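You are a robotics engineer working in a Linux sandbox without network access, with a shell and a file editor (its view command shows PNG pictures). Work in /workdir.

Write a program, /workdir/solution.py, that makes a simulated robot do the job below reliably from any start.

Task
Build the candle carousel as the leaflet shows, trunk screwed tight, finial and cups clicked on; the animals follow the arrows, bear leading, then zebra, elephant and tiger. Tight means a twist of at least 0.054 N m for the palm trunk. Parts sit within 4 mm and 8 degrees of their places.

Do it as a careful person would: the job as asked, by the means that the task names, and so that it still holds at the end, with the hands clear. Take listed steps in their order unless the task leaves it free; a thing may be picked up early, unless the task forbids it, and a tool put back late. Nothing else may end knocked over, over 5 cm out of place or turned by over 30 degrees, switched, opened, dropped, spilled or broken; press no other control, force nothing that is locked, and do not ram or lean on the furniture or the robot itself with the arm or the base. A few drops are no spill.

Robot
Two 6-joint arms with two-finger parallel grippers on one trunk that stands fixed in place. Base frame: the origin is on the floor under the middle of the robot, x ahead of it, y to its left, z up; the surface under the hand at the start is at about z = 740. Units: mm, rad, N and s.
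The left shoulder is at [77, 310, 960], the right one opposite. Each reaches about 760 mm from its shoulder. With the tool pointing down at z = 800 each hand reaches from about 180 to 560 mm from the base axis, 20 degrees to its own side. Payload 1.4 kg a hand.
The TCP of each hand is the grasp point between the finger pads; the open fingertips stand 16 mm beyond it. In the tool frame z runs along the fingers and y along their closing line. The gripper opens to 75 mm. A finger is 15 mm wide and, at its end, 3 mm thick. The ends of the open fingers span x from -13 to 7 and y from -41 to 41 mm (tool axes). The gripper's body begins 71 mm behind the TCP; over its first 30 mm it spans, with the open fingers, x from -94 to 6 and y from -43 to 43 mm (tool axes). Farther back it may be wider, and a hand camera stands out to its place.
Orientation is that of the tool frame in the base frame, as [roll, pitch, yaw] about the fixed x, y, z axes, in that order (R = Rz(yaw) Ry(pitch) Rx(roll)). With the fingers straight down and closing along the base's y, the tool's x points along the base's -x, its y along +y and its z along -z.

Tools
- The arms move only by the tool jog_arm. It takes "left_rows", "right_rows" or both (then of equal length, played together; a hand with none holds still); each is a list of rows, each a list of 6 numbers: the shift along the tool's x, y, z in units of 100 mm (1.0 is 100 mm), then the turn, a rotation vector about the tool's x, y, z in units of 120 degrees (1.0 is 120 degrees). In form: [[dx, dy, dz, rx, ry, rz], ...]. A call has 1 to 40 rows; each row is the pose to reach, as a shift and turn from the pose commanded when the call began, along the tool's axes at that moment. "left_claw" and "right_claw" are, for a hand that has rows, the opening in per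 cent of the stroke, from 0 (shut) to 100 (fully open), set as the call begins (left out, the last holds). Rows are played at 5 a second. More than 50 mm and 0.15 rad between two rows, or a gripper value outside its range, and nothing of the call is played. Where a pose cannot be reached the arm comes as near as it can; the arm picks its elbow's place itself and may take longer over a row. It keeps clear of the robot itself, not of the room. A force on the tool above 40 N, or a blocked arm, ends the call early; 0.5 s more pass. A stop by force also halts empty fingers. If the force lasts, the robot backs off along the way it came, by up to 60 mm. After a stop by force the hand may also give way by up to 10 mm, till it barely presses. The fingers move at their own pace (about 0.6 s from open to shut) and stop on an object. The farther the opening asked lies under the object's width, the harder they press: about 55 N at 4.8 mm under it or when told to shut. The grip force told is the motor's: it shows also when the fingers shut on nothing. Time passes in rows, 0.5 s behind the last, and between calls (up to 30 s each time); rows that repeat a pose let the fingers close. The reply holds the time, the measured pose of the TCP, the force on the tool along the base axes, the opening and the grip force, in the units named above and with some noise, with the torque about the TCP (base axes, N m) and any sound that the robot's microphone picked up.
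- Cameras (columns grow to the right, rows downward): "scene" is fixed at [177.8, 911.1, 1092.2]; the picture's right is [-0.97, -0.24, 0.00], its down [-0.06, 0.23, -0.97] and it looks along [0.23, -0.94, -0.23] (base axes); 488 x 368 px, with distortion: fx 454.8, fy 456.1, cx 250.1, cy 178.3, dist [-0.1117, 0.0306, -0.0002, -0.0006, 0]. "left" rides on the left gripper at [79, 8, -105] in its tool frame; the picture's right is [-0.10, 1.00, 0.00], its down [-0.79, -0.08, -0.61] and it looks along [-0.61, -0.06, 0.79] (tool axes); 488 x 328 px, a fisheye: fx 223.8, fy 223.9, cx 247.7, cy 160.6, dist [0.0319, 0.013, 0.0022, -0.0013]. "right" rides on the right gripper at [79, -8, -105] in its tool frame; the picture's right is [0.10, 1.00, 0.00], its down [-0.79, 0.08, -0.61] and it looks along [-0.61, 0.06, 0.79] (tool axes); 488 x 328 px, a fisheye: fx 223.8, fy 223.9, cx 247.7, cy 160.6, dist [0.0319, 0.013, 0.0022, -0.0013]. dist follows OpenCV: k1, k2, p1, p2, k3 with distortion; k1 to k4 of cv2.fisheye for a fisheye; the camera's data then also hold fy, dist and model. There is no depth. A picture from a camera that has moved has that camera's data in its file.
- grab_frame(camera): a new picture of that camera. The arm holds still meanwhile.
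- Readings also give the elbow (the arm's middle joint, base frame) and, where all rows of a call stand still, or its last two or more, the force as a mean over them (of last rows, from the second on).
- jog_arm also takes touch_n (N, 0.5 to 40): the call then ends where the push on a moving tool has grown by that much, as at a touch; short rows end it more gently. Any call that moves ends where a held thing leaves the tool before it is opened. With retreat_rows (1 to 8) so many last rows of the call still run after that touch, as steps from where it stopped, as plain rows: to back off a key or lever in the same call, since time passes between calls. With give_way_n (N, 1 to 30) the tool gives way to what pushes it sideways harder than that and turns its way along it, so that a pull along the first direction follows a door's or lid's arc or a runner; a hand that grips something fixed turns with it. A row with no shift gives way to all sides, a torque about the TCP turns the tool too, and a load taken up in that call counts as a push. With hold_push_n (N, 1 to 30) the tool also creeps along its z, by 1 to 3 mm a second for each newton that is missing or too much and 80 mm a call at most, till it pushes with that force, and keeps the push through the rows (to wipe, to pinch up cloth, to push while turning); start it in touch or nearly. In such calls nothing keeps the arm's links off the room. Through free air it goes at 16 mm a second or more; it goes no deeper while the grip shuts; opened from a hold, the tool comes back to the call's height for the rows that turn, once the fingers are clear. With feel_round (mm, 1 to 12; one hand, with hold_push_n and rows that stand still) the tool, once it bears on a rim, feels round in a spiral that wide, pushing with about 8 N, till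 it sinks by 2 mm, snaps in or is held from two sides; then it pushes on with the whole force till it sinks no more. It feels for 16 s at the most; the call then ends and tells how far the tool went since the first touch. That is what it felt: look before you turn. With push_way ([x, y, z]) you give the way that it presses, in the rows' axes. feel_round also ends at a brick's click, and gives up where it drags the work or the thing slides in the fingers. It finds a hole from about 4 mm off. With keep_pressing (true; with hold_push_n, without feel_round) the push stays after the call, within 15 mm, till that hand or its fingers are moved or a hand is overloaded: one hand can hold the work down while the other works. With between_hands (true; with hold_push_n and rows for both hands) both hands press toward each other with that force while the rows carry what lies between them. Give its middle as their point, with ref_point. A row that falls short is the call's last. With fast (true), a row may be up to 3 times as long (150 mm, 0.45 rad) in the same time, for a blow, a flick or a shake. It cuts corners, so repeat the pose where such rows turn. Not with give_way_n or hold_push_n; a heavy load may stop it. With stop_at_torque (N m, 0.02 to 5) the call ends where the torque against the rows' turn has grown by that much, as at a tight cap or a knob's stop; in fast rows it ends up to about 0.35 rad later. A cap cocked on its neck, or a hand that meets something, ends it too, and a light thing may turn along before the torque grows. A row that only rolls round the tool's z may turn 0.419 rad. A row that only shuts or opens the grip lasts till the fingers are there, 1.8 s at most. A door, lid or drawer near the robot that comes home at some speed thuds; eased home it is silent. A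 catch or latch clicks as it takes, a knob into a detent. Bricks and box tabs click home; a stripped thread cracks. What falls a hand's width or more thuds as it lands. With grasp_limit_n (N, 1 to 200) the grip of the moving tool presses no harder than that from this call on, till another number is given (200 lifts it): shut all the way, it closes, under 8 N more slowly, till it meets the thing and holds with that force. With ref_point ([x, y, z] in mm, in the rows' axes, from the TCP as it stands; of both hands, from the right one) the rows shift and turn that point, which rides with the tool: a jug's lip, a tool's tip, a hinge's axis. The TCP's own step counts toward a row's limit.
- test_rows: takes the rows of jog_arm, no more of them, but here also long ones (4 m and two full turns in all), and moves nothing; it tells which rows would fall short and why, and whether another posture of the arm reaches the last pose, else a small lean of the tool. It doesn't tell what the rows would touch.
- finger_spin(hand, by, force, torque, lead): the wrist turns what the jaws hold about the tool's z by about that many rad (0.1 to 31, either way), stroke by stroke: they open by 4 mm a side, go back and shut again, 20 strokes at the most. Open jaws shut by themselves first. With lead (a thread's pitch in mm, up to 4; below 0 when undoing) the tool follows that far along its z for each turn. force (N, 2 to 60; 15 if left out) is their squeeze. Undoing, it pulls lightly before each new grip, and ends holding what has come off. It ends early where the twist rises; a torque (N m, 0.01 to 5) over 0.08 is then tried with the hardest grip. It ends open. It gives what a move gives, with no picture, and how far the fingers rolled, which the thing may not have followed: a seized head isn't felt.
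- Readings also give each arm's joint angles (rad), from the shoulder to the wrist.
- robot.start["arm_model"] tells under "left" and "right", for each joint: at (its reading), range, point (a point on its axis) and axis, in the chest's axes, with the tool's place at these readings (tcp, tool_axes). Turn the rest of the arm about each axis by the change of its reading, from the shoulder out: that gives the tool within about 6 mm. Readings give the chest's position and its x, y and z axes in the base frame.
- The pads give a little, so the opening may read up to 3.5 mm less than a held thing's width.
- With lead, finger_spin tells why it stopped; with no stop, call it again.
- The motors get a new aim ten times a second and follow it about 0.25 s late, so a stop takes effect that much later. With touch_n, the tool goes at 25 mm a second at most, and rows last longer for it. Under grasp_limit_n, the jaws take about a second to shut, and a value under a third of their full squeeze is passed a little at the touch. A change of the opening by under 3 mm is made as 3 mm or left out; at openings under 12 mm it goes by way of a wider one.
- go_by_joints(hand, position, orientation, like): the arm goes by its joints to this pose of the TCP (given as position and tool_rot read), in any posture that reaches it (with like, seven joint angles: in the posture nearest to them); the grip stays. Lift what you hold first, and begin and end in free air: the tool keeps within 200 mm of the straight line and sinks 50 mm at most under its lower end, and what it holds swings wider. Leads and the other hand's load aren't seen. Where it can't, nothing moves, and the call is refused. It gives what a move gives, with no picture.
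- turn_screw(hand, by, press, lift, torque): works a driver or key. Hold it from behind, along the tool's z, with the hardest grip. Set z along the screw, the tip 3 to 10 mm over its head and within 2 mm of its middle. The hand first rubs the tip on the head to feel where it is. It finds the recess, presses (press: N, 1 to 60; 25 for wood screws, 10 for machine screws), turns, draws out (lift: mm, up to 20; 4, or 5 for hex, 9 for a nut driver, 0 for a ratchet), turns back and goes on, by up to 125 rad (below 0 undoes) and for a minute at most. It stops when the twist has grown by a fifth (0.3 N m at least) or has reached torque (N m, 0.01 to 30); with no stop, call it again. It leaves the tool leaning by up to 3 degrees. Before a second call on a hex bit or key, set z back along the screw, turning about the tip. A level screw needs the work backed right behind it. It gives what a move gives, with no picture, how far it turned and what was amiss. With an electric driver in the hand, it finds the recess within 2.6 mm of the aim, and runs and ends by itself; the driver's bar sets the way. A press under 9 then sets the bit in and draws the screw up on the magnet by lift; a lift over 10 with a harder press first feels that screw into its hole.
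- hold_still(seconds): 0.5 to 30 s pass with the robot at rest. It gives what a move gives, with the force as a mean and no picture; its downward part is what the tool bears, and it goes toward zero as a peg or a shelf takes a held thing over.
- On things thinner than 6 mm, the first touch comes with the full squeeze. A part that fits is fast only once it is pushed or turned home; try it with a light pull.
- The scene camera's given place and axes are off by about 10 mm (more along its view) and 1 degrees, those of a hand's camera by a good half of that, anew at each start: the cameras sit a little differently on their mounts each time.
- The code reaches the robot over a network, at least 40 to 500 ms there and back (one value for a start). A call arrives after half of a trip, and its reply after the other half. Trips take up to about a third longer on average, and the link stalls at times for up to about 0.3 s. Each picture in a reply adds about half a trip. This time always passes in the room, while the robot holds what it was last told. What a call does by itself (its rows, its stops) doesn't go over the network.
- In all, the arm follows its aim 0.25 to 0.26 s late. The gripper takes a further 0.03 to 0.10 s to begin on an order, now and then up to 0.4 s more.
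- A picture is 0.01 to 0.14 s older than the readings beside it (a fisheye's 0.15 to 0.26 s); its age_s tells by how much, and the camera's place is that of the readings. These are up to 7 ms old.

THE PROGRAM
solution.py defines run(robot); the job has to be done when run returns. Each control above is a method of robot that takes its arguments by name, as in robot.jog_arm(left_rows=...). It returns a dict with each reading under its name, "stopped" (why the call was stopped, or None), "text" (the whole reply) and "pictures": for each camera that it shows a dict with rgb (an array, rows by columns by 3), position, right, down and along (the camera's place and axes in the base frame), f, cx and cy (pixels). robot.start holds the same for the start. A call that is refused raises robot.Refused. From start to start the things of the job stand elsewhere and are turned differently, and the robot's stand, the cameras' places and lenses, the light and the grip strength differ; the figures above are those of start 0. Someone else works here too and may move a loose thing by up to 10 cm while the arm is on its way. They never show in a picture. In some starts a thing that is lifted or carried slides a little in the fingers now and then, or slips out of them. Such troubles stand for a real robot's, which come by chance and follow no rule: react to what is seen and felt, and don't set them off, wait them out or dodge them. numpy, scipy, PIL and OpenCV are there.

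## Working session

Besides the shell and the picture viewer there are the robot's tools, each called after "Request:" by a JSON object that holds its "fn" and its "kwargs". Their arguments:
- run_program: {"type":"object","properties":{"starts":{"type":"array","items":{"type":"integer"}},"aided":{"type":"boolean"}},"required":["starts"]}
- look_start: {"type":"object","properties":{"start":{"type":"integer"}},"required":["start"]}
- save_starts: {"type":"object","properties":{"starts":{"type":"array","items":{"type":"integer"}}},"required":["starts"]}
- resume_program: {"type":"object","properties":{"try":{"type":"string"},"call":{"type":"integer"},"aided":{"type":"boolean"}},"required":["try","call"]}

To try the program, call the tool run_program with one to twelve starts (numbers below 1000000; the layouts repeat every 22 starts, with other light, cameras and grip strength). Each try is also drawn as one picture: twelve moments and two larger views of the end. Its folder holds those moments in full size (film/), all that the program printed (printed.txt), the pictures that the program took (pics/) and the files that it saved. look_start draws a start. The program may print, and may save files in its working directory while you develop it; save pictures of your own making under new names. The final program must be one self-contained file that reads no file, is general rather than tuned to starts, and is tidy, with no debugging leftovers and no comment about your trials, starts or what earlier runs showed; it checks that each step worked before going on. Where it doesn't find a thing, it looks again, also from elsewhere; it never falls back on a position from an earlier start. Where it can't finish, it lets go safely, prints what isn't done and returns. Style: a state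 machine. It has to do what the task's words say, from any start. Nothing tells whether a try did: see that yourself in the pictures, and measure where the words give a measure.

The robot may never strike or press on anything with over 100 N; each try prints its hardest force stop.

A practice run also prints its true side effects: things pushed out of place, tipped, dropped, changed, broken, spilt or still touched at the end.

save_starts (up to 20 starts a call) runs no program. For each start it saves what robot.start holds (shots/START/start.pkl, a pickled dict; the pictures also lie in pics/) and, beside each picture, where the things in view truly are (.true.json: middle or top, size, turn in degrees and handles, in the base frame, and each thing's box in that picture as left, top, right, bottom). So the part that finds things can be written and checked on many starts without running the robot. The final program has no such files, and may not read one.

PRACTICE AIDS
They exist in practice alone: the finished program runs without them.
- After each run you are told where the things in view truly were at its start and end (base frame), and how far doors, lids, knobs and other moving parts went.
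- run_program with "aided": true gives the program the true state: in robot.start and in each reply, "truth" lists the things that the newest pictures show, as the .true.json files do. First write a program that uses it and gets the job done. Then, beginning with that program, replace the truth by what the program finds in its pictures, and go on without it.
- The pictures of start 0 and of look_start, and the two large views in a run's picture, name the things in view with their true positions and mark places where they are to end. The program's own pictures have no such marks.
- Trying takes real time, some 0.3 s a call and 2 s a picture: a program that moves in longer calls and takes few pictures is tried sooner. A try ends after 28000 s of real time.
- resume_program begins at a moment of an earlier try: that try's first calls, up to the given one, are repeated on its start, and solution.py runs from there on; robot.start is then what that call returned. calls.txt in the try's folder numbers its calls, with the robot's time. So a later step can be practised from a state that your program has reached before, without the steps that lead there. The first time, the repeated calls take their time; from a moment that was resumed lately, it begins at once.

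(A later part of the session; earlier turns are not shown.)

```bash
cd /workdir && cat src/h_plan.py src/k_hand.py src/x_arm.py src/x_e31.py src/x_e29.py lib.py
```

```text
# ------------------------------------------------- planning grips and moves

ANIMALS = ("bear", "zebra", "elephant", "tiger")
SPINS = rot_z(np.radians(np.arange(0, 360, 10)))
PICK_SLACK, DROP_SLACK = 14.0, 8.0   # how much wider than a part the fingers stand, mm
EXTRA_MOVE = 6.0                     # the cost of setting a part down on the way

# Where a part is gripped: heights over its underside, and its width there.
GRIPS = {"collar": ((9,), 20), "turntable": ((25,), 20), "trunk": ((60, 50, 38), 17.5), "crown": ((16.5,), 16),
         "fan": ((21,), 22), "finial": ((15.5,), 20.5), "cup": ((23, 26), 17.5), "candle": ((43, 31), 13),
         **{name: ((24,), 13) for name in ANIMALS}}


class Holds:
    """Ways to hold a part: its places and axes in the tool's axes, its width, and how poor each way is."""

    def __init__(self, name, positions, axes, widths, costs):
        self.name, self.positions, self.axes, self.widths, self.costs = name, positions, axes, widths, costs

    @classmethod
    def of(cls, name):
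        heights, width = GRIPS[name]
        grips = [([0, 0, height], 0.0, width, 0.5 * k) for k, height in enumerate(heights)]
        if name in ANIMALS:
            tail, nose = SHAPES[name].box[:, 0]
            grips += [([0, 0, heights[0]], np.pi, width, 0.0)]
            grips += [([(tail + nose) / 2, 0, heights[0]], spin, nose - tail, 4.0) for spin in (-np.pi / 2, np.pi / 2)]
        rows = [([0, 0, depth] - tool_axes(spin, pitch).T @ point, tool_axes(spin, pitch).T, width,
                 cost + (depth / 10) ** 2 + 0.8 * (pitch - 0.2) ** 2)
                for point, spin, width, cost in grips for pitch in np.radians(np.arange(-175, 181, 5)) for depth in (3, 7, 11)]
        positions, axes, widths, costs = map(np.array, zip(*rows))
        fingers = np.array([hand_balls("right", width + 3)[:2 * len(FINGER_BALLS), :3] for width in widths])
        gaps = SHAPES[name].distance(((fingers - positions[:, None]) @ axes - UP).reshape(-1, 3)).reshape(len(rows), -1)
        free = gaps.min(1) > 1.5
        return cls(name, positions[free], axes[free], widths[free], costs[free])

    @classmethod
    def single(cls, held):
        return cls(held.name, held.position[None], held.axes[None], np.array([held.width]), np.zeros(1))

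    def thing(self, row):
        held = Thing(self.name, self.positions[row], self.axes[row])
        held.width = self.widths[row]
        return held

    def rate(self, room, arm, thing, slack, lifts, among=None, skip=(), push=0.0):
        """For each hold the cost and the pose of the handiest way to have the part at a place, and at heights over it."""
        spins = np.eye(3)[None] if self.name in ANIMALS else SPINS
        tools = (thing.axes @ spins)[None] @ self.axes.mT[:, None]
        places = thing.position - np.matvec(tools, self.positions[:, None])
        costs = np.where((tools[..., 2, 2] < 0.1) & (tools[..., 2, 0] < 0.75) & (np.abs(tools[..., 2, 1]) < 0.45),
                         10 * tools[..., 2, 1] ** 2, np.inf)
        if among is not None:
            costs[~among] = np.inf
        for width in np.unique(self.widths):
            for lift in lifts:
                open_ = np.isfinite(costs) & (self.widths == width)[:, None]
                costs[open_] += room.rate(arm, places[open_] + lift * UP, tools[open_], width + slack, skip=skip,
                                          push=push * (lift == lifts[0])) / len(lifts)
        rows, best = np.arange(len(costs)), costs.argmin(1)
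        return costs[rows, best], places[rows, best], tools[rows, best]


def resting(name, spot, axes):
    """A part lying or standing on the table with its middle over a spot."""
    thing = Thing(name, [0, 0, 0], axes)
    return thing.moved(np.r_[spot[:2] - thing.middle()[:2], TABLE - thing.bounds()[0][2] - 1])


def plan_transfer(room, part, seats, spots, shunned):
    """The first move of the best way to bring a part to one of some seats, over rests on the table if need be.

    Gives its cost, the arm, the hold and where the part is to go; shunned moves count as poor.
    """
    holds = Holds.of(part.name)

    def rate(thing, slack, lifts, skip):
        return np.array([holds.rate(room, arm, thing, slack, lifts, skip=skip)[0] for arm in room.arms]) + holds.costs / 2

    start = rate(part, PICK_SLACK, (0, 25), ())
    for side, held in shunned:
        alike = np.exp(-(norm(turn_between(holds.axes, held.axes[None])) / 0.25) ** 2) if held.name == part.name else 0
        start[SIDES.index(side)] += 4 * alike
    stops = list(seats)
    costs = [rate(seat.thing(), DROP_SLACK, seat.lifts(), [part]) + seat.cost for seat in seats]
    if np.isfinite(start).any() and min((start + c).min() for c in costs) > EXTRA_MOVE + 4:
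        upright = part.axes[2, 2] > 0.9
        attitudes = [np.eye(3)] + ([] if upright else [part.axes] if part.axes[2, 2] > -0.7 else [rot_y(np.pi / 2)])
        rests = [resting(part.name, spot, rot_z(yaw) @ axes) for spot in spots for axes in attitudes
                 for yaw in (np.arange(9) * 2 * np.pi / 9 if part.name in ANIMALS or axes[2, 2] < 0.9 else [0.0])]
        at_rest = np.array([rate(rest, PICK_SLACK, (0, 25), [part]) for rest in rests])
        onward = np.min(costs, 0)
        for _ in range(2):
            to_go = (at_rest + onward).min((1, 2)) + EXTRA_MOVE
            onward = np.minimum(onward, (at_rest + to_go[:, None, None]).min(0))
        stops += rests
        costs += list(at_rest + to_go[:, None, None])
    total = start + np.array(costs)
    stop, side, row = np.unravel_index(total.argmin(), total.shape)
    return total.min(), room.arms[side], holds.thing(row), stops[stop]


# How far a part goes down from its first touch to its seat, and how much of that it may fall.
FITS = {"collar": (42, 30), "turntable": (26, 12), "trunk": (9, 4), "crown": (60, 45), "fan": (38, 24), "finial": (10, 2),
        "cup": (9, 0), "candle": (16, 5), **{name: (7, 0) for name in ANIMALS}}


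class Seat:
    """The place of a part on the thing that takes it."""

    def __init__(self, name, host, position, yaw=0.0, cost=0.0):
        self.name, self.host, self.position, self.yaw, self.cost = name, host, np.array(position, float), yaw, cost
        self.depth, self.fall = FITS[name]

    def thing(self):
        return Thing(self.name, self.host.point(self.position), rot_z(self.host.yaw() + self.yaw))

    def lifts(self):
        return self.fall, self.depth + 6

# ------------------------------------------------------ picking and placing

GOOD_MATCH = 0.45
HOST_DOUBT = {"base": doubt(2, 0.03, 0.4), "turntable": doubt(1.5, 0.08, 0.4), "trunk": doubt(1.5, 0, 0.4, 0.006),
              "fan": doubt(1.5, 0, 0.4), "cup": doubt(1.5, 0, 0.4)}
PECKS = np.array([[0, 0, 0], [0, 0, 0]] + [radius * heading(2.4 * k) for k, radius in enumerate(np.linspace(1.3, 3.2, 10))])


def trace(*words):
    pass


class Lost(Trouble):
    """A thing is not where it was thought to be."""


class Worker:
    """The moves of one arm with the parts."""

    def __init__(self, arm, room):
        self.arm, self.room = arm, room

    def go(self, position, axes, opening=None):
        arm = self.arm
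        goal, reached = arm.solve(position, axes)
        if not reached:
            raise Trouble(f"the {arm.side} hand cannot reach {np.round(position)}")
        if opening is not None and opening < arm.width - 3:
            arm.grip(opening)
        path = self.room.route(arm, goal, arm.width)
        arm.follow(path, learn=len(path) < 12)
        if opening is not None and opening > arm.width + 3:
            arm.grip(opening)

    def views(self, position, axes, opening=None):
        """Pictures from both sides of a pose, and then from the pose itself."""
        arm = self.arm
        across = unit(axes[:, 1] * [1, 1, 0])
        across = across if across @ (arm.tcp - position) > 0 else -across
        inward = unit((SHOULDER[arm.side] - position) * [1, 1, 0])
        shots = []
        for way in (across, -across):
            places = position + [[side, up, pull] for side in (45, 30) for up in (30, 55, 10) for pull in (0, 35)] @ np.array([way, UP, inward])
            joints, usable = arm.solve(places, axes[None])
            usable &= self.room.clear(arm, joints, opening or arm.width, arm.held, margin=8)
            if usable.any():
                self.go(places[usable.argmax()], axes, opening)
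                shots.append(arm.look())
        self.go(position, axes, opening)
        return shots + [arm.look()]

    def refit(self, thing, shots, prior, **options):
        others = [t for t in self.room.things if t is not thing] + ([self.arm.load()] if self.arm.held else [])
        found = fit(thing, shots, prior, others, **options)
        trace("refit", thing.name, found.position, "moved", found.position - thing.position, found.match)
        if found.match < GOOD_MATCH:
            raise Lost(f"the {thing.name} is not where it was")
        thing.take(found)

    def pose_for(self, held, thing, slack, lifts):
        cost, places, tools = Holds.single(held).rate(self.room, self.arm, thing, slack, lifts)
        if not np.isfinite(cost[0]):
            raise Trouble(f"no room for the {self.arm.side} hand at the {thing.name}")
        return places[0], tools[0]

    def look_in_hand(self, shot, prior):
        """Finds how the held part sits in the fingers."""
        arm = self.arm
        expected = arm.held.moved(shot.tcp + shot.tool @ arm.held.position, shot.tool @ arm.held.axes)
        to_room = np.kron(np.eye(2), shot.tool)
        found = fit(expected, [shot], to_room @ prior @ to_room.T, pivot=shot.tcp + 6 * shot.tool[:, 2])
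        trace("in hand", arm.width, found.position - expected.position, np.degrees(turn_between(expected.axes, found.axes)), found.match)
        if found.match > GOOD_MATCH:
            arm.held.take(found.moved((found.position - shot.tcp) @ shot.tool, shot.tool.T @ found.axes))
        return found.match

    def pick(self, part, held):
        arm, opening = self.arm, held.width + PICK_SLACK
        position, axes = self.pose_for(held, part, PICK_SLACK, (0, 25))
        shots = self.views(position + 25 * UP, axes, opening)
        upright = part.axes[2, 2] > 0.98
        self.refit(part, shots, doubt(2.5, 0.05 if part.name in ANIMALS or not upright else 0.0, 0.4, 0 if upright else 0.03))
        position, axes = self.pose_for(held, part, PICK_SLACK, (0, 25))
        if norm(turn_between(axes, arm.goal[1])) > 0.1:
            self.go(position + 25 * UP, axes)
        arm.glide(position + 12 * UP, axes)
        arm.glide(position)
        error = arm.settle(0.8)
        tcp, tool = arm.tcp, arm.tool
        arm.grip(0)
        trace("picked", part.name, error, arm.width, arm.tcp - tcp)
        if not held.width - 6 < arm.width < held.width + 3:
            arm.grip(opening)
            raise Lost(f"the fingers missed the {part.name}")
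        shift = (part.position - tcp) @ tool - held.position
        held.position = held.position + shift * [1, 0, 1]
        arm.held = held
        self.room.things.remove(part)
        arm.glide(arm.tcp + 25 * UP, pace=8)
        self.look_in_hand(arm.look(), np.diag([0.8, 0.4, 0.8, 0.01, 0.03, 0.01]) ** 2)

    def release(self):
        arm = self.arm
        part = arm.load()
        arm.relax()
        opening, arm.held = arm.held.width + DROP_SLACK, None
        arm.grip(opening)
        self.room.things.append(part)
        return part

    def set_down(self, rest):
        arm = self.arm
        position, axes = self.pose_for(arm.held, rest, DROP_SLACK, (0, 25))
        self.go(position + 20 * UP, axes)
        arm.glide(position + 6 * UP)
        arm.glide(position, pace=4)
        part = self.release()
        part.take(rest.moved(np.r_[part.position[:2], rest.position[2]]))
        return part

    def insert(self, seat):
        """Brings the held part over its seat and tries it there till it goes in."""
        arm = self.arm
        position, axes = self.pose_for(arm.held, seat.thing(), DROP_SLACK, seat.lifts())
        shots = self.views(position + (seat.depth + 16) * UP, axes)
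        need = min(seat.depth - seat.fall, 8)
        for offset in PECKS:
            self.refit(seat.host, shots, HOST_DOUBT[seat.host.name])
            self.look_in_hand(shots[-1], np.diag([0.5, 0.3, 0.5, 0.01, 0.02, 0.01]) ** 2)
            target = seat.thing()
            if seat.name not in ANIMALS:
                target.axes = rot_z(bearing(np.cross(axes[:, 1], UP)) - bearing(np.cross(arm.held.axes[1], UP)))
            axes = target.axes @ arm.held.axes.T
            position = target.position - axes @ arm.held.position + offset
            touch = position + seat.depth * UP
            arm.glide(touch + 9 * UP, axes)
            arm.glide(touch + 3 * UP, pace=6)
            error = arm.settle(0.6)
            arm.glide(touch - (need + 2) * UP, pace=4, learn=False)
            sunk = touch[2] - arm.tcp[2]
            trace("peck", offset, error, "to", arm.tcp - touch, arm.force)
            if sunk > need / 2 + 0.5:
                return position
            arm.glide(touch + 14 * UP, pace=6, learn=False)
            shots = shots[:2] + [arm.look()]
        raise Trouble(f"the {seat.name} does not go in")
import pickle,time,os
np.set_printoptions(precision=1,suppress=True,linewidth=190)
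LOG=[]
def trace(*w): print('  %d'%X.calls,*[('%.2f'%x if isinstance(x,float) else x) for x in w])
def extra(r):
    return [l for l in r['text'].split('\n') if not l.startswith(('t:','left_','right_','chest','right joints allow','left joints allow'))]
def ori(y=0,p=0,r=0): return tool_axes(*np.radians([y,p,r]))
def yp(R): return '%d/%d'%(np.degrees(bearing(np.cross(R[:,1],UP))),np.degrees(np.arctan2(-R[2,0],-R[2,2])))
class X:
    robot=None; truth={}; calls=0; W={}; all=None
    @staticmethod
    def call(name,**kw):
        r=getattr(X.robot,name)(**kw); X.calls+=1
        for t in r.get('truth') or []: X.truth[t['name']]=t
        X.all=r.get('truth')
        if 't' in r:
            X.last=r
            for a in X.arms: a.read(r)
            ex=[l for l in extra(r) if 'heard' in l or 'reach' in l]
            if r['stopped'] or ex: print('   [%d %s]'%(X.calls,name),r['stopped'],ex,r.get('heard'))
        return r
call=X.call
def tr(name): return [t for n,t in X.truth.items() if name in n][0]
def trs(name): t=tr(name); return f"{name}{[int(v) for v in t['centre']]} y{t['yaw']:.0f} T{t['tilt']}"
_look=Arm.look
def look(a,tag=None):
    sh=_look(a); sh.tag=tag; sh.truth=X.all; sh.call=X.calls; LOG.append(sh); return sh
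Arm.look=look
def save():
    pickle.dump([dict(rgb=x.rgb,side=x.side,joints=x.joints,width=x.width,tag=x.tag or x.call,truth=x.truth,slack=x.slack) for x in LOG],open('shots.pkl','wb'))
    pickle.dump({a.side:vars(a.calibration) for a in X.arms},open('cal.pkl','wb'))
def flat(t): return t and {k:v for k,v in vars(t).items() if k!='shape'}
def unflat(d):
    if d: t=Thing(d['name'],d['position']); vars(t).update(d); return t
def mark(name):
    print('MARK',name,X.calls); pickle.dump((X.calls,X.truth,[flat(t) for t in X.room.things],[{k:(vars(v) if k=='calibration' else flat(v) if k=='held' else v) for k,v in vars(a).items() if k!='link'} for a in X.arms]),open('m_'+name+'.pkl','wb'))
def begin(robot,resume):
    X.robot=robot; X.arms=a,b=Arm(X,'right'),Arm(X,'left'); X.room=Room(X.arms); X.last=robot.start
    X.calls,X.truth,W,st=pickle.load(open('/workdir/runs/'+resume.replace('/','/m_')+'.pkl','rb'))
    X.room.things=[Thing(*v) for v in W.values()] if isinstance(W,dict) else [unflat(d) for d in W]
    for x,d in zip(X.arms,st): vars(x.calibration).update(d.pop('calibration')); vars(x).update(d); x.held=unflat(x.held)
    X.room.clutter=[Thing('leaflet',[700,-135,740],rot_y(0.3),Shape(block(80,420,300,plain=True))),Thing('wall',[400,-490,740],shape=Shape(block(500,40,300,plain=True))),Thing('tea',[440,330,740],shape=Shape(block(290,200,70,plain=True)))]
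    return Worker(a,X.room),Worker(b,X.room),X.room
def get(name,k=0): return [t for t in X.room.things if t.name==name][k]
PARK={'right':([280,-320,1000],ori(0,15)),'left':([280,380,1000],ori(0,15))}
def park(w): w.go(np.array(PARK[w.arm.side][0],float),PARK[w.arm.side][1])
def transfer(ws,room,part,seats,spots):
    while True:
        t0=time.process_time(); cost,arm,held,stop=plan_transfer(room,part,seats,spots,[]); w=ws[SIDES.index(arm.side)]
        print('plan',part.name,'%.1f'%cost,arm.side,yp(held.axes.T),held.position,'seat' if isinstance(stop,Seat) else (stop.position,np.degrees(bearing(stop.axes[:,2]))),'%.1fs'%(time.process_time()-t0))
        o=ws[1-SIDES.index(arm.side)]
        if norm(o.arm.tcp-PARK[o.arm.side][0])>30: park(o)
        w.pick(part,held)
        if isinstance(stop,Seat): return w,stop
        part=w.set_down(stop); print(trs(part.name))
VIEWS=[(290,330,960,0,-12,0),(420,330,950,0,0,0),(550,320,950,0,22,0),(520,200,960,20,30,-25),(400,230,950,80,5,0),(300,130,950,30,-5,0),(430,110,960,25,8,20),(550,100,960,20,42,0),(420,170,950,-30,18,-15),(370,170,960,-70,5,10),(330,270,1000,0,30,25),(300,20,1000,35,25,-20),(400,0,980,60,35,0),(470,260,1090,0,35,0)]
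def run(robot):
    X.robot=robot; X.arms=a,b=Arm(X,'right'),Arm(X,'left'); X.room=Room(X.arms); X.last=robot.start
    for x in X.arms: x.read(robot.start); x.anchor(*forward(x.side,x.joints))
    def swing(x,p,R): x.follow(in_steps(x.side,[x.true_joints,x.solve(p,R)[0]],44,0.13),learn=False)
    try:
        swing(b,[280,400,1000],ori(0,15))
        for x,sg in ((a,1),(b,-1)):
            for px,y,z,yaw,pitch,roll in VIEWS:
                swing(x,[px,-sg*y,z],ori(sg*yaw,pitch,sg*roll)); x.look('cal')
            swing(x,*PARK[x.side])
        call('hold_still',seconds=0.5); mark('toured')
    finally: save()
def run(robot):
    try:
        ws=begin(robot,'029_start32/pressed'); room=ws[2]; R,L=ws[:2]; B=get('base'); a=L.arm
        get('fan').shape=Shape(tube(11,3.3,28),rod(66,13,plain=True),pin(3,38,28,1))
        p=a.tcp.copy(); axes=a.tool
        for F in (20,24,28,32,36):
            rest=a.joints.copy(); top=rest+a.give(a.true_joints,-F*UP); r=a.drive([top]*3+[rest]*2); print(F,a.tcp-p,a.force,trs('base'))
            if r.get('heard'): break
        a.look(); mark('clicked')
        c=B.position; ang=np.radians(np.arange(1,15)*3); path,ok=a.solve(c+rot_z(ang)@(a.tcp-c),rot_z(ang)@a.tool); print(ok)
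        a.follow(path,learn=False); print(a.tcp-a.goal[0],np.degrees(turn_between(a.goal[1],a.tool)),a.force,trs('base'),trs('turntable'),trs('fan')); a.look()
        cup=L.release(); B.axes=rot_z(ang[-1])@B.axes; cup.take(Thing('cup',B.point(STUD_RADIUS*heading(-3*np.pi/4)+[0,0,18]))); print(cup.position,a.tcp)
        print(trs('base')); mark('turned')
        seats=[Seat('candle',cup,[0,0,14])]
        w,seat=transfer(ws,room,get('candle',2),seats,np.array([[300,-60],[330,-270],[450,-300],[492,175.]])); a=w.arm; mark('held')
        p=w.insert(seat); print(yp(a.tool)); a.glide(p+3*UP,pace=4,learn=False); print(a.tcp-p,a.force); w.release(); a.look(); park(w)
    finally: save()
import pickle,sys,numpy as np,cv2
exec(''.join(open('/workdir/src/'+f).read() for f in sorted(f for f in __import__('os').listdir('/workdir/src') if f[0]<'x' and f.endswith('.py'))))
from viz import *
import json,glob
np.set_printoptions(precision=2,suppress=True,linewidth=190)
def load(run):
    d=pickle.load(open(f'/workdir/runs/{run}/shots.pkl','rb')); c=pickle.load(open(f'/workdir/runs/{run}/cal.pkl','rb'))
    cals={}
    for s in SIDES:
        cals[s]=Calibration(s); v=c[s].get('values',np.zeros(15)); cals[s].values[:len(v)]=v
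    lens={}
    for s in SIDES:
        j=json.load(open((sorted(glob.glob(f'/workdir/runs/{run}/pics/*_{s}.json'))+[f'/workdir/start0/pics/000_{s}.json'])[0]))
        j['rgb']=d[0]['rgb']; lens[s]=Lens(j)
    o=[]
    for x in d:
        sh=Shot(x['rgb'],lens[x['side']],cals[x['side']],x['joints'],x['width']); sh.slack=x['slack']; sh.locate(); sh.tag=x['tag']; sh.truth=x['truth']; o.append(sh)
    return o,cals

SC=np.r_[[1e3]*6,1,1,1,[1e3]*3,1,1,1,1e3,1e3]
def load_old(run):
    L=pickle.load(open('/workdir/runs/'+run+'/log.pkl','rb')); cal={s:Calibration(s) for s in SIDES}; shots=[]; play={s:0 for s in SIDES}; lastq={}
    for r in L:
        if 'cmd' in r:
            s=r['cmd'][0]; q0=(1 if s=='right' else -1)*r[s+'_joint angles'][0]; w=r[s+'_width']
            play[s]=np.clip(play[s]-(q0-lastq.get(s,q0)),-PLAY,PLAY); lastq[s]=q0
        elif r['tag'] in('cal','claw'):
            s=list(r['pictures'])[0]; p=r['pictures'][s]; q=joints_of_picture(s,p); q[0]+=play[s]
            shots.append(Shot(p['rgb'],Lens(p),cal[s],q,w)); shots[-1].truth=r.get('truth'); shots[-1].tag=r['tag']
    return shots,cal

def overlay(s,things,half=None,px=380,others=(),dots=True):
    t=things[0]; half=half or norm(np.ptp(t.shape.box,axis=0))*0.55; p=t.middle(); sc=px/2/half
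    d=unit(p-s.place); ex=unit(np.cross(d,UP)); ey=np.cross(ex,d)
    im=plane_view(s.rgb,s.pixels,p,ex,ey,(-half,half),(-half,half),sc,0)
    for t in things if dots else []:
        P,_=visible_edges(s,t,[o for o in list(things)+list(others) if o is not t]); v=P-s.place; Q=s.place+v*(norm(p-s.place)/(v@d))[:,None]-p
        for u,w in zip((Q@ex+half)*sc,(half-Q@ey)*sc): cv2.circle(im,(int(u*8),int(w*8)),6,(255,255,0),-1,cv2.LINE_AA,3)
    return im
def truth_things(T):
    o=[]
    for t in T:
        n=t['name'].split()[-1]; R=rot_z(np.radians(t['yaw'])); th=Thing(n,[0,0,0],R)
        c=th.shape.box.mean(0)
        if n in('bear','zebra','elephant','tiger'): x=th.shape.solids[1].outline[:,0]; c[0]=(x.min()+x.max())/2
        th.position=np.array(t['centre'])-R@c
        if not t['tilt']: th.position[2]=t['foot_top_z'][0]
        th.tilt=t['tilt']; o.append(th)
    C=sorted([t for t in o if t.name=='candle'],key=lambda t:t.position[0])
    if len(C)==4 and all(abs(t.position[2]-748)<1 for t in C):
        R=rot_z(bearing(C[3].position-C[0].position)); r=Thing('rack',np.mean([t.position for t in C],0)-R@RACK_CANDLES.mean(0),R); r.tilt=0; o.append(r)
    return o
def all_truth(S):
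    T={}
    for s in S:
        for t in s.truth or []: T[(t['name'],tuple(t['centre']))]=t
    return list(T.values())
def best_shots(S,t,n=6):
    p=t.middle(); o=[s for s in S if in_view(s,p[None])[0]]; o.sort(key=lambda s:norm(s.place-p)); return o[:n]
def load_cal(run,upto=None):
    import os
    f=f'/workdir/runs/{run}/d{upto}.pkl'; S,c=load(run); n=upto or sum(s.tag=='cal' for s in S)
    if os.path.exists(f):
        v,sl=pickle.load(open(f,'rb'))
        for s in SIDES: c[s].values=v[s]
        for s,x in zip(S,sl): s.slack=x
    else:
        for s in S: s.slack=np.zeros(6); s.locate()
        calibrate(S[:n],[c['right'],c['left']]); pickle.dump(({s:c[s].values for s in SIDES},[s.slack for s in S]),open(f,'wb'))
    for s in S: s.locate(); s.covered=hand_mask(s,3)
    return S,c
```

Request:
{"fn": "run_program", "kwargs": {"starts": [55,56,57,58,59,60,61,62,63,64,65], "aided": true}}

```text
start 55: the program ran to its end; ended at 81 s after 62 calls; force stops 0; side effects: none; picture: runs/041_start55/film.png
truly, at the start (base frame, mm): carousel base middle [383.0, -165.0, 770.0], turned -90.0 degrees; brass collar middle [255.0, -140.0, 748.0], turned 24.0 degrees; carousel turntable middle [488.0, -352.0, 761.0], turned -73.0 degrees; wooden tiger middle [199.0, -57.0, 758.0], turned 139.0 degrees; wooden elephant middle [508.0, 139.0, 760.0], turned 2.0 degrees; wooden zebra middle [208.0, 102.0, 763.0], turned 157.0 degrees; wooden bear middle [227.0, -218.0, 758.0], turned 101.0 degrees; palm crown middle [197.0, -339.0, 751.0], turned -97.0 degrees; carousel fan middle [329.0, -386.0, 754.0], turned 96.0 degrees; thin red candle middle [284.0, 75.0, 779.0], turned 87.0 degrees; thin red candle middle [334.0, 73.0, 779.0],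 turned 87.0 degrees; thin red candle middle [384.0, 70.0, 779.0], turned 87.0 degrees; thin red candle middle [434.0, 68.0, 779.0], turned 87.0 degrees; palm trunk middle [486.0, 15.0, 813.0], turned 87.0 degrees; brass finial middle [209.0, 21.0, 750.0], turned -90.0 degrees; candle cup middle [318.0, 166.0, 755.0], turned -1.0 degrees
truly, at the end (base frame, mm): carousel base middle [383.0, -165.0, 770.0], turned -90.0 degrees; brass collar middle [255.0, -140.0, 748.0], turned 24.0 degrees; carousel turntable middle [488.0, -352.0, 761.0], turned -73.0 degrees; wooden tiger middle [199.0, -57.0, 758.0], turned 139.0 degrees; wooden elephant middle [508.0, 139.0, 760.0], turned 2.0 degrees; wooden zebra middle [208.0, 102.0, 763.0], turned 157.0 degrees; wooden bear middle [227.0, -218.0, 758.0], turned 101.0 degrees; palm crown middle [197.0, -339.0, 751.0], turned -97.0 degrees; carousel fan middle [329.0, -386.0, 754.0], turned 96.0 degrees; thin red candle middle [284.0, 75.0, 779.0], turned 87.0 degrees; thin red candle middle [334.0, 73.0, 779.0], turned 87.0 degrees; thin red candle middle [384.0, 70.0, 779.0], turned 87.0 degrees; thin red candle middle [434.0, 68.0, 779.0], turned 87.0 degrees; palm trunk middle [486.0, 15.0, 813.0], turned 87.0 degrees; brass finial middle [209.0, 21.0, 750.0], turned -90.0 degrees; candle cup middle [318.0, 166.0, 755.0], turned -1.0 degrees
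MARK toured 62

start 56: the program ran to its end; ended at 72 s after 62 calls; force stops 0; side effects: none; picture: runs/041_start56/film.png
truly, at the start (base frame, mm): carousel base middle [472.0, -147.0, 770.0], turned -91.0 degrees; brass collar middle [302.0, -280.0, 748.0], turned -171.0 degrees; carousel turntable middle [527.0, -372.0, 761.0], turned -73.0 degrees; wooden tiger middle [424.0, -350.0, 758.0], turned 81.0 degrees; wooden elephant middle [264.0, 201.0, 760.0], turned 90.0 degrees; wooden zebra middle [233.0, -52.0, 763.0], turned 95.0 degrees; wooden bear middle [251.0, 52.0, 758.0], turned 25.0 degrees; palm crown middle [296.0, -153.0, 751.0], turned -147.0 degrees; carousel fan middle [320.0, -392.0, 754.0], turned 97.0 degrees; thin red candle middle [340.0, 43.0, 779.0], turned 94.0 degrees; thin red candle middle [390.0, 46.0, 779.0], turned 94.0 degrees; thin red candle middle [440.0, 50.0, 779.0], turned 94.0 degrees; thin red candle middle [490.0, 53.0, 779.0], turned 94.0 degrees; palm trunk middle [548.0, 7.0, 813.0], turned 94.0 degrees; brass finial middle [419.0, 105.0, 750.0], turned 143.0 degrees; candle cup middle [379.0, 162.0, 755.0], turned -157.0 degrees
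truly, at the end (base frame, mm): carousel base middle [472.0, -147.0, 770.0], turned -91.0 degrees; brass collar middle [302.0, -280.0, 748.0], turned -171.0 degrees; carousel turntable middle [527.0, -372.0, 761.0], turned -73.0 degrees; wooden tiger middle [424.0, -350.0, 758.0], turned 81.0 degrees; wooden elephant middle [264.0, 201.0, 760.0], turned 90.0 degrees; wooden zebra middle [233.0, -52.0, 763.0], turned 95.0 degrees; wooden bear middle [251.0, 52.0, 758.0], turned 25.0 degrees; palm crown middle [296.0, -153.0, 751.0], turned -147.0 degrees; carousel fan middle [320.0, -392.0, 754.0], turned 97.0 degrees; thin red candle middle [340.0, 43.0, 779.0], turned 94.0 degrees; thin red candle middle [390.0, 46.0, 779.0], turned 94.0 degrees; thin red candle middle [440.0, 50.0, 779.0], turned 94.0 degrees; thin red candle middle [490.0, 53.0, 779.0], turned 94.0 degrees; palm trunk middle [548.0, 7.0, 813.0], turned 94.0 degrees; brass finial middle [419.0, 105.0, 750.0], turned 143.0 degrees; candle cup middle [379.0, 162.0, 755.0], turned -157.0 degrees
MARK toured 62

start 57: the program ran to its end; ended at 86 s after 62 calls; force stops 0; side effects: none; picture: runs/041_start57/film.png
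truly, at the start (base frame, mm): carousel base middle [483.0, -215.0, 770.0], turned -90.0 degrees; brass collar middle [655.0, -261.0, 748.0], turned 137.0 degrees; carousel turntable middle [572.0, -413.0, 761.0], turned -79.0 degrees; wooden tiger middle [305.0, -493.0, 758.0], turned -70.0 degrees; wooden elephant middle [654.0, -5.0, 760.0], turned 97.0 degrees; wooden zebra middle [418.0, -347.0, 763.0], turned 103.0 degrees; wooden bear middle [289.0, 135.0, 758.0], turned -121.0 degrees; palm crown middle [319.0, -362.0, 751.0], turned 115.0 degrees; carousel fan middle [428.0, -460.0, 754.0], turned 100.0 degrees; thin red candle middle [314.0, -6.0, 779.0], turned 86.0 degrees; thin red candle middle [364.0, -10.0, 779.0], turned 86.0 degrees; thin red candle middle [414.0, -13.0, 779.0], turned 86.0 degrees; thin red candle middle [464.0, -17.0, 779.0], turned 86.0 degrees; palm trunk middle [515.0, -71.0, 813.0], turned 86.0 degrees; brass finial middle [558.0, 57.0, 750.0], turned -81.0 degrees; candle cup middle [339.0, -269.0, 755.0], turned -49.0 degrees
truly, at the end (base frame, mm): carousel base middle [483.0, -215.0, 770.0], turned -90.0 degrees; brass collar middle [655.0, -261.0, 748.0], turned 137.0 degrees; carousel turntable middle [572.0, -413.0, 761.0], turned -79.0 degrees; wooden tiger middle [305.0, -493.0, 758.0], turned -70.0 degrees; wooden elephant middle [654.0, -5.0, 760.0], turned 97.0 degrees; wooden zebra middle [418.0, -347.0, 763.0], turned 103.0 degrees; wooden bear middle [289.0, 135.0, 758.0], turned -121.0 degrees; palm crown middle [319.0, -362.0, 751.0], turned 115.0 degrees; carousel fan middle [428.0, -460.0, 754.0], turned 100.0 degrees; thin red candle middle [314.0, -6.0, 779.0], turned 86.0 degrees; thin red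 candle middle [364.0, -10.0, 779.0], turned 86.0 degrees; thin red candle middle [414.0, -13.0, 779.0], turned 86.0 degrees; thin red candle middle [464.0, -17.0, 779.0], turned 86.0 degrees; palm trunk middle [515.0, -71.0, 813.0], turned 86.0 degrees; brass finial middle [558.0, 57.0, 750.0], turned -81.0 degrees; candle cup middle [339.0, -269.0, 755.0], turned -49.0 degrees
MARK toured 62

start 58: the program ran to its end; ended at 77 s after 62 calls; force stops 0; side effects: none; picture: runs/041_start58/film.png
truly, at the start (base frame, mm): carousel base middle [483.0, -215.0, 770.0], turned -90.0 degrees; brass collar middle [301.0, -138.0, 748.0], turned 44.0 degrees; carousel turntable middle [617.0, -386.0, 761.0], turned -180.0 degrees; wooden tiger middle [477.0, 90.0, 758.0], turned 107.0 degrees; wooden elephant middle [351.0, -206.0, 760.0], turned 67.0 degrees; wooden zebra middle [342.0, -451.0, 763.0], turned -79.0 degrees; wooden bear middle [418.0, 80.0, 758.0], turned -163.0 degrees; palm crown middle [324.0, -335.0, 751.0], turned 113.0 degrees; carousel fan middle [456.0, -446.0, 754.0], turned 110.0 degrees; thin red candle middle [347.0, 17.0, 779.0], turned 80.0 degrees; thin red candle middle [396.0, 9.0, 779.0], turned 80.0 degrees; thin red candle middle [445.0, 1.0, 779.0], turned 80.0 degrees; thin red candle middle [495.0, -7.0, 779.0], turned 80.0 degrees; palm trunk middle [541.0, -66.0, 813.0], turned 80.0 degrees; brass finial middle [663.0, 23.0, 750.0], turned 144.0 degrees; candle cup middle [625.0, -278.0, 755.0], turned -122.0 degrees
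truly, at the end (base frame, mm): carousel base middle [483.0, -215.0, 770.0], turned -90.0 degrees; brass collar middle [301.0, -138.0, 748.0], turned 44.0 degrees; carousel turntable middle [617.0, -386.0, 761.0], turned -180.0 degrees; wooden tiger middle [477.0, 90.0, 758.0], turned 107.0 degrees; wooden elephant middle [351.0, -206.0, 760.0], turned 67.0 degrees; wooden zebra middle [342.0, -451.0, 763.0], turned -79.0 degrees; wooden bear middle [418.0, 80.0, 758.0], turned -163.0 degrees; palm crown middle [324.0, -335.0, 751.0], turned 113.0 degrees; carousel fan middle [456.0, -446.0, 754.0], turned 110.0 degrees; thin red candle middle [347.0, 17.0, 779.0], turned 80.0 degrees; thin red candle middle [396.0, 9.0, 779.0], turned 80.0 degrees; thin red candle middle [445.0, 1.0, 779.0], turned 80.0 degrees; thin red candle middle [495.0, -7.0, 779.0], turned 80.0 degrees; palm trunk middle [541.0, -66.0, 813.0], turned 80.0 degrees; brass finial middle [663.0, 23.0, 750.0], turned 144.0 degrees; candle cup middle [625.0, -278.0, 755.0], turned -122.0 degrees
MARK toured 62

start 59: the program ran to its end; ended at 80 s after 62 calls; force stops 0; side effects: none; picture: runs/041_start59/film.png
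truly, at the start (base frame, mm): carousel base middle [433.0, -115.0, 770.0], turned -90.0 degrees; brass collar middle [232.0, -41.0, 748.0], turned -82.0 degrees; carousel turntable middle [493.0, -322.0, 761.0], turned 178.0 degrees; wooden tiger middle [299.0, -26.0, 758.0], turned 132.0 degrees; wooden elephant middle [261.0, 75.0, 760.0], turned -72.0 degrees; wooden zebra middle [228.0, -136.0, 763.0], turned 168.0 degrees; wooden bear middle [292.0, -93.0, 758.0], turned 159.0 degrees; palm crown middle [254.0, -206.0, 751.0], turned -166.0 degrees; carousel fan middle [326.0, -343.0, 754.0], turned 173.0 degrees; thin red candle middle [332.0, 97.0, 779.0], turned 93.0 degrees; thin red candle middle [382.0, 100.0, 779.0], turned 93.0 degrees; thin red candle middle [432.0, 102.0, 779.0], turned 93.0 degrees; thin red candle middle [481.0, 105.0, 779.0], turned 93.0 degrees; palm trunk middle [539.0, 57.0, 813.0], turned 93.0 degrees; brass finial middle [558.0, -93.0, 750.0], turned -19.0 degrees; candle cup middle [370.0, 209.0, 755.0], turned -111.0 degrees
truly, at the end (base frame, mm): carousel base middle [433.0, -115.0, 770.0], turned -90.0 degrees; brass collar middle [232.0, -41.0, 748.0], turned -82.0 degrees; carousel turntable middle [493.0, -322.0, 761.0], turned 178.0 degrees; wooden tiger middle [299.0, -26.0, 758.0], turned 132.0 degrees; wooden elephant middle [261.0, 75.0, 760.0], turned -72.0 degrees; wooden zebra middle [228.0, -136.0, 763.0], turned 168.0 degrees; wooden bear middle [292.0, -93.0, 758.0], turned 159.0 degrees; palm crown middle [254.0, -206.0, 751.0], turned -166.0 degrees; carousel fan middle [326.0, -343.0, 754.0], turned 173.0 degrees; thin red candle middle [332.0, 97.0, 779.0], turned 93.0 degrees; thin red candle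 middle [382.0, 100.0, 779.0], turned 93.0 degrees; thin red candle middle [432.0, 102.0, 779.0], turned 93.0 degrees; thin red candle middle [481.0, 105.0, 779.0], turned 93.0 degrees; palm trunk middle [539.0, 57.0, 813.0], turned 93.0 degrees; brass finial middle [558.0, -93.0, 750.0], turned -19.0 degrees; candle cup middle [370.0, 209.0, 755.0], turned -111.0 degrees
MARK toured 62

start 60: the program ran to its end; ended at 78 s after 62 calls; force stops 0; side effects: none; picture: runs/041_start60/film.png
truly, at the start (base frame, mm): carousel base middle [533.0, -115.0, 770.0], turned -90.0 degrees; brass collar middle [335.0, -381.0, 748.0], turned -83.0 degrees; carousel turntable middle [621.0, -296.0, 761.0], turned -78.0 degrees; wooden tiger middle [451.0, 193.0, 758.0], turned 84.0 degrees; wooden elephant middle [331.0, -170.0, 760.0], turned 143.0 degrees; wooden zebra middle [374.0, -50.0, 763.0], turned -8.0 degrees; wooden bear middle [682.0, -14.0, 758.0], turned 175.0 degrees; palm crown middle [366.0, -254.0, 751.0], turned 105.0 degrees; carousel fan middle [487.0, -336.0, 754.0], turned 91.0 degrees; thin red candle middle [460.0, 115.0, 779.0], turned 89.0 degrees; thin red candle middle [510.0, 114.0, 779.0], turned 89.0 degrees; thin red candle middle [560.0, 112.0, 779.0], turned 89.0 degrees; thin red candle middle [610.0, 111.0, 779.0], turned 89.0 degrees; palm trunk middle [664.0, 60.0, 813.0], turned 89.0 degrees; brass finial middle [662.0, -50.0, 750.0], turned 55.0 degrees; candle cup middle [351.0, 17.0, 755.0], turned 31.0 degrees
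truly, at the end (base frame, mm): carousel base middle [533.0, -115.0, 770.0], turned -90.0 degrees; brass collar middle [335.0, -381.0, 748.0], turned -83.0 degrees; carousel turntable middle [621.0, -296.0, 761.0], turned -78.0 degrees; wooden tiger middle [451.0, 193.0, 758.0], turned 84.0 degrees; wooden elephant middle [331.0, -170.0, 760.0], turned 143.0 degrees; wooden zebra middle [374.0, -50.0, 763.0], turned -8.0 degrees; wooden bear middle [682.0, -14.0, 758.0], turned 175.0 degrees; palm crown middle [366.0, -254.0, 751.0], turned 105.0 degrees; carousel fan middle [487.0, -336.0, 754.0], turned 91.0 degrees; thin red candle middle [460.0, 115.0, 779.0], turned 89.0 degrees; thin red candle middle [510.0, 114.0, 779.0], turned 89.0 degrees; thin red candle middle [560.0, 112.0, 779.0], turned 89.0 degrees; thin red candle middle [610.0, 111.0, 779.0], turned 89.0 degrees; palm trunk middle [664.0, 60.0, 813.0], turned 89.0 degrees; brass finial middle [662.0, -50.0, 750.0], turned 55.0 degrees; candle cup middle [351.0, 17.0, 755.0], turned 31.0 degrees
MARK toured 62

start 61: the program ran to its end; ended at 84 s after 62 calls; force stops 0; side effects: none; picture: runs/041_start61/film.png
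truly, at the start (base frame, mm): carousel base middle [584.0, -91.0, 770.0], turned -86.0 degrees; brass collar middle [682.0, -417.0, 748.0], turned 32.0 degrees; carousel turntable middle [638.0, -328.0, 761.0], turned -95.0 degrees; wooden tiger middle [330.0, 6.0, 758.0], turned -21.0 degrees; wooden elephant middle [353.0, 57.0, 760.0], turned 84.0 degrees; wooden zebra middle [418.0, -46.0, 763.0], turned -87.0 degrees; wooden bear middle [427.0, -182.0, 758.0], turned 130.0 degrees; palm crown middle [381.0, -262.0, 751.0], turned 105.0 degrees; carousel fan middle [473.0, -371.0, 754.0], turned 100.0 degrees; thin red candle middle [443.0, 110.0, 779.0], turned 90.0 degrees; thin red candle middle [493.0, 110.0, 779.0], turned 90.0 degrees; thin red candle middle [543.0, 110.0, 779.0], turned 90.0 degrees; thin red candle middle [593.0, 110.0, 779.0], turned 90.0 degrees; palm trunk middle [648.0, 60.0, 813.0], turned 90.0 degrees; brass finial middle [683.0, 148.0, 750.0], turned 140.0 degrees; candle cup middle [619.0, 194.0, 755.0], turned 33.0 degrees
truly, at the end (base frame, mm): carousel base middle [584.0, -91.0, 770.0], turned -86.0 degrees; brass collar middle [682.0, -417.0, 748.0], turned 32.0 degrees; carousel turntable middle [638.0, -328.0, 761.0], turned -95.0 degrees; wooden tiger middle [330.0, 6.0, 758.0], turned -21.0 degrees; wooden elephant middle [353.0, 57.0, 760.0], turned 84.0 degrees; wooden zebra middle [418.0, -46.0, 763.0], turned -87.0 degrees; wooden bear middle [427.0, -182.0, 758.0], turned 130.0 degrees; palm crown middle [381.0, -262.0, 751.0], turned 105.0 degrees; carousel fan middle [473.0, -371.0, 754.0], turned 100.0 degrees; thin red candle middle [443.0, 110.0, 779.0], turned 90.0 degrees; thin red candle middle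 [493.0, 110.0, 779.0], turned 90.0 degrees; thin red candle middle [543.0, 110.0, 779.0], turned 90.0 degrees; thin red candle middle [593.0, 110.0, 779.0], turned 90.0 degrees; palm trunk middle [648.0, 60.0, 813.0], turned 90.0 degrees; brass finial middle [683.0, 148.0, 750.0], turned 140.0 degrees; candle cup middle [619.0, 194.0, 755.0], turned 33.0 degrees
MARK toured 62

start 62: the program ran to its end; ended at 74 s after 62 calls; force stops 0; side effects: none; picture: runs/041_start62/film.png
truly, at the start (base frame, mm): carousel base middle [417.0, -148.0, 770.0], turned 172.0 degrees; brass collar middle [357.0, 48.0, 748.0], turned 80.0 degrees; carousel turntable middle [602.0, -379.0, 761.0], turned -60.0 degrees; wooden tiger middle [282.0, -173.0, 758.0], turned -88.0 degrees; wooden elephant middle [385.0, 158.0, 760.0], turned 177.0 degrees; wooden zebra middle [477.0, -294.0, 763.0], turned -10.0 degrees; wooden bear middle [335.0, -13.0, 758.0], turned -1.0 degrees; palm crown middle [291.0, -318.0, 751.0], turned 81.0 degrees; carousel fan middle [429.0, -405.0, 754.0], turned 97.0 degrees; thin red candle middle [410.0, 66.0, 779.0], turned 87.0 degrees; thin red candle middle [460.0, 64.0, 779.0], turned 87.0 degrees; thin red candle middle [510.0, 61.0, 779.0], turned 87.0 degrees; thin red candle middle [560.0, 59.0, 779.0], turned 87.0 degrees; palm trunk middle [612.0, 6.0, 813.0], turned 87.0 degrees; brass finial middle [672.0, 76.0, 750.0], turned -24.0 degrees; candle cup middle [339.0, 108.0, 755.0], turned 163.0 degrees
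truly, at the end (base frame, mm): carousel base middle [417.0, -148.0, 770.0], turned 172.0 degrees; brass collar middle [357.0, 48.0, 748.0], turned 80.0 degrees; carousel turntable middle [602.0, -379.0, 761.0], turned -60.0 degrees; wooden tiger middle [282.0, -173.0, 758.0], turned -88.0 degrees; wooden elephant middle [385.0, 158.0, 760.0], turned 177.0 degrees; wooden zebra middle [477.0, -294.0, 763.0], turned -10.0 degrees; wooden bear middle [335.0, -13.0, 758.0], turned -1.0 degrees; palm crown middle [291.0, -318.0, 751.0], turned 81.0 degrees; carousel fan middle [429.0, -405.0, 754.0], turned 97.0 degrees; thin red candle middle [410.0, 66.0, 779.0], turned 87.0 degrees; thin red candle middle [460.0, 64.0, 779.0], turned 87.0 degrees; thin red candle middle [510.0, 61.0, 779.0], turned 87.0 degrees; thin red candle middle [560.0, 59.0, 779.0], turned 87.0 degrees; palm trunk middle [612.0, 6.0, 813.0], turned 87.0 degrees; brass finial middle [672.0, 76.0, 750.0], turned -24.0 degrees; candle cup middle [339.0, 108.0, 755.0], turned 163.0 degrees
MARK toured 62

start 63: the program ran to its end; ended at 88 s after 62 calls; force stops 0; side effects: none; picture: runs/041_start63/film.png
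truly, at the start (base frame, mm): carousel base middle [555.0, -116.0, 770.0], turned 167.0 degrees; brass collar middle [359.0, -59.0, 748.0], turned -89.0 degrees; carousel turntable middle [661.0, -323.0, 761.0], turned 17.0 degrees; wooden tiger middle [357.0, 8.0, 758.0], turned 125.0 degrees; wooden elephant middle [363.0, 76.0, 760.0], turned 8.0 degrees; wooden zebra middle [397.0, 200.0, 763.0], turned 31.0 degrees; wooden bear middle [314.0, 173.0, 758.0], turned -93.0 degrees; palm crown middle [375.0, -270.0, 751.0], turned 113.0 degrees; carousel fan middle [498.0, -338.0, 754.0], turned 84.0 degrees; thin red candle middle [428.0, 87.0, 779.0], turned 92.0 degrees; thin red candle middle [478.0, 89.0, 779.0], turned 92.0 degrees; thin red candle middle [528.0, 90.0, 779.0], turned 92.0 degrees; thin red candle middle [578.0, 92.0, 779.0], turned 92.0 degrees; palm trunk middle [635.0, 44.0, 813.0], turned 92.0 degrees; brass finial middle [670.0, 144.0, 750.0], turned 2.0 degrees; candle cup middle [430.0, 149.0, 755.0], turned -72.0 degrees
truly, at the end (base frame, mm): carousel base middle [555.0, -116.0, 770.0], turned 167.0 degrees; brass collar middle [359.0, -59.0, 748.0], turned -89.0 degrees; carousel turntable middle [661.0, -323.0, 761.0], turned 17.0 degrees; wooden tiger middle [357.0, 8.0, 758.0], turned 125.0 degrees; wooden elephant middle [363.0, 76.0, 760.0], turned 8.0 degrees; wooden zebra middle [397.0, 200.0, 763.0], turned 31.0 degrees; wooden bear middle [314.0, 173.0, 758.0], turned -93.0 degrees; palm crown middle [375.0, -270.0, 751.0], turned 113.0 degrees; carousel fan middle [498.0, -338.0, 754.0], turned 84.0 degrees; thin red candle middle [428.0, 87.0, 779.0], turned 92.0 degrees; thin red candle middle [478.0, 89.0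, 779.0], turned 92.0 degrees; thin red candle middle [528.0, 90.0, 779.0], turned 92.0 degrees; thin red candle middle [578.0, 92.0, 779.0], turned 92.0 degrees; palm trunk middle [635.0, 44.0, 813.0], turned 92.0 degrees; brass finial middle [670.0, 144.0, 750.0], turned 2.0 degrees; candle cup middle [430.0, 149.0, 755.0], turned -72.0 degrees
MARK toured 62

start 64: the program ran to its end; ended at 70 s after 62 calls; force stops 0; side effects: none; picture: runs/041_start64/film.png
truly, at the start (base frame, mm): carousel base middle [567.0, -124.0, 770.0], turned -1.0 degrees; brass collar middle [359.0, -178.0, 748.0], turned 130.0 degrees; carousel turntable middle [626.0, -300.0, 761.0], turned 175.0 degrees; wooden tiger middle [542.0, 149.0, 758.0], turned -120.0 degrees; wooden elephant middle [342.0, 129.0, 760.0], turned -18.0 degrees; wooden zebra middle [346.0, 66.0, 763.0], turned 47.0 degrees; wooden bear middle [413.0, 135.0, 758.0], turned 27.0 degrees; palm crown middle [341.0, -382.0, 751.0], turned 63.0 degrees; carousel fan middle [472.0, -407.0, 754.0], turned 95.0 degrees; thin red candle middle [432.0, 68.0, 779.0], turned 89.0 degrees; thin red candle middle [482.0, 67.0, 779.0], turned 89.0 degrees; thin red candle middle [532.0, 66.0, 779.0], turned 89.0 degrees; thin red candle middle [582.0, 65.0, 779.0], turned 89.0 degrees; palm trunk middle [636.0, 14.0, 813.0], turned 89.0 degrees; brass finial middle [689.0, 72.0, 750.0], turned 158.0 degrees; candle cup middle [405.0, -101.0, 755.0], turned 94.0 degrees
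truly, at the end (base frame, mm): carousel base middle [567.0, -124.0, 770.0], turned -1.0 degrees; brass collar middle [359.0, -178.0, 748.0], turned 130.0 degrees; carousel turntable middle [626.0, -300.0, 761.0], turned 175.0 degrees; wooden tiger middle [542.0, 149.0, 758.0], turned -120.0 degrees; wooden elephant middle [342.0, 129.0, 760.0], turned -18.0 degrees; wooden zebra middle [346.0, 66.0, 763.0], turned 47.0 degrees; wooden bear middle [413.0, 135.0, 758.0], turned 27.0 degrees; palm crown middle [341.0, -382.0, 751.0], turned 63.0 degrees; carousel fan middle [472.0, -407.0, 754.0], turned 95.0 degrees; thin red candle middle [432.0, 68.0, 779.0], turned 89.0 degrees; thin red candle middle [482.0, 67.0, 779.0], turned 89.0 degrees; thin red candle middle [532.0, 66.0, 779.0], turned 89.0 degrees; thin red candle middle [582.0, 65.0, 779.0], turned 89.0 degrees; palm trunk middle [636.0, 14.0, 813.0], turned 89.0 degrees; brass finial middle [689.0, 72.0, 750.0], turned 158.0 degrees; candle cup middle [405.0, -101.0, 755.0], turned 94.0 degrees
MARK toured 62

start 65: the program ran to its end; ended at 84 s after 62 calls; force stops 0; side effects: none; picture: runs/041_start65/film.png
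truly, at the start (base frame, mm): carousel base middle [531.0, -161.0, 770.0], turned -88.0 degrees; brass collar middle [338.0, -84.0, 748.0], turned 179.0 degrees; carousel turntable middle [638.0, -347.0, 761.0], turned -76.0 degrees; wooden tiger middle [363.0, -151.0, 758.0], turned 114.0 degrees; wooden elephant middle [452.0, 147.0, 760.0], turned 45.0 degrees; wooden zebra middle [318.0, -225.0, 763.0], turned 88.0 degrees; wooden bear middle [525.0, 122.0, 758.0], turned -18.0 degrees; palm crown middle [331.0, -327.0, 751.0], turned 33.0 degrees; carousel fan middle [486.0, -402.0, 754.0], turned 90.0 degrees; thin red candle middle [429.0, 58.0, 779.0], turned 84.0 degrees; thin red candle middle [479.0, 53.0, 779.0], turned 84.0 degrees; thin red candle middle [529.0, 48.0, 779.0], turned 84.0 degrees; thin red candle middle [579.0, 43.0, 779.0], turned 84.0 degrees; palm trunk middle [628.0, -12.0, 813.0], turned 84.0 degrees; brass finial middle [681.0, -175.0, 750.0], turned -70.0 degrees; candle cup middle [586.0, 147.0, 755.0], turned -46.0 degrees
truly, at the end (base frame, mm): carousel base middle [531.0, -161.0, 770.0], turned -88.0 degrees; brass collar middle [338.0, -84.0, 748.0], turned 179.0 degrees; carousel turntable middle [638.0, -347.0, 761.0], turned -76.0 degrees; wooden tiger middle [363.0, -151.0, 758.0], turned 114.0 degrees; wooden elephant middle [452.0, 147.0, 760.0], turned 45.0 degrees; wooden zebra middle [318.0, -225.0, 763.0], turned 88.0 degrees; wooden bear middle [525.0, 122.0, 758.0], turned -18.0 degrees; palm crown middle [331.0, -327.0, 751.0], turned 33.0 degrees; carousel fan middle [486.0, -402.0, 754.0], turned 90.0 degrees; thin red candle middle [429.0, 58.0, 779.0], turned 84.0 degrees; thin red candle middle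 [479.0, 53.0, 779.0], turned 84.0 degrees; thin red candle middle [529.0, 48.0, 779.0], turned 84.0 degrees; thin red candle middle [579.0, 43.0, 779.0], turned 84.0 degrees; palm trunk middle [628.0, -12.0, 813.0], turned 84.0 degrees; brass finial middle [681.0, -175.0, 750.0], turned -70.0 degrees; candle cup middle [586.0, 147.0, 755.0], turned -46.0 degrees
MARK toured 62
```

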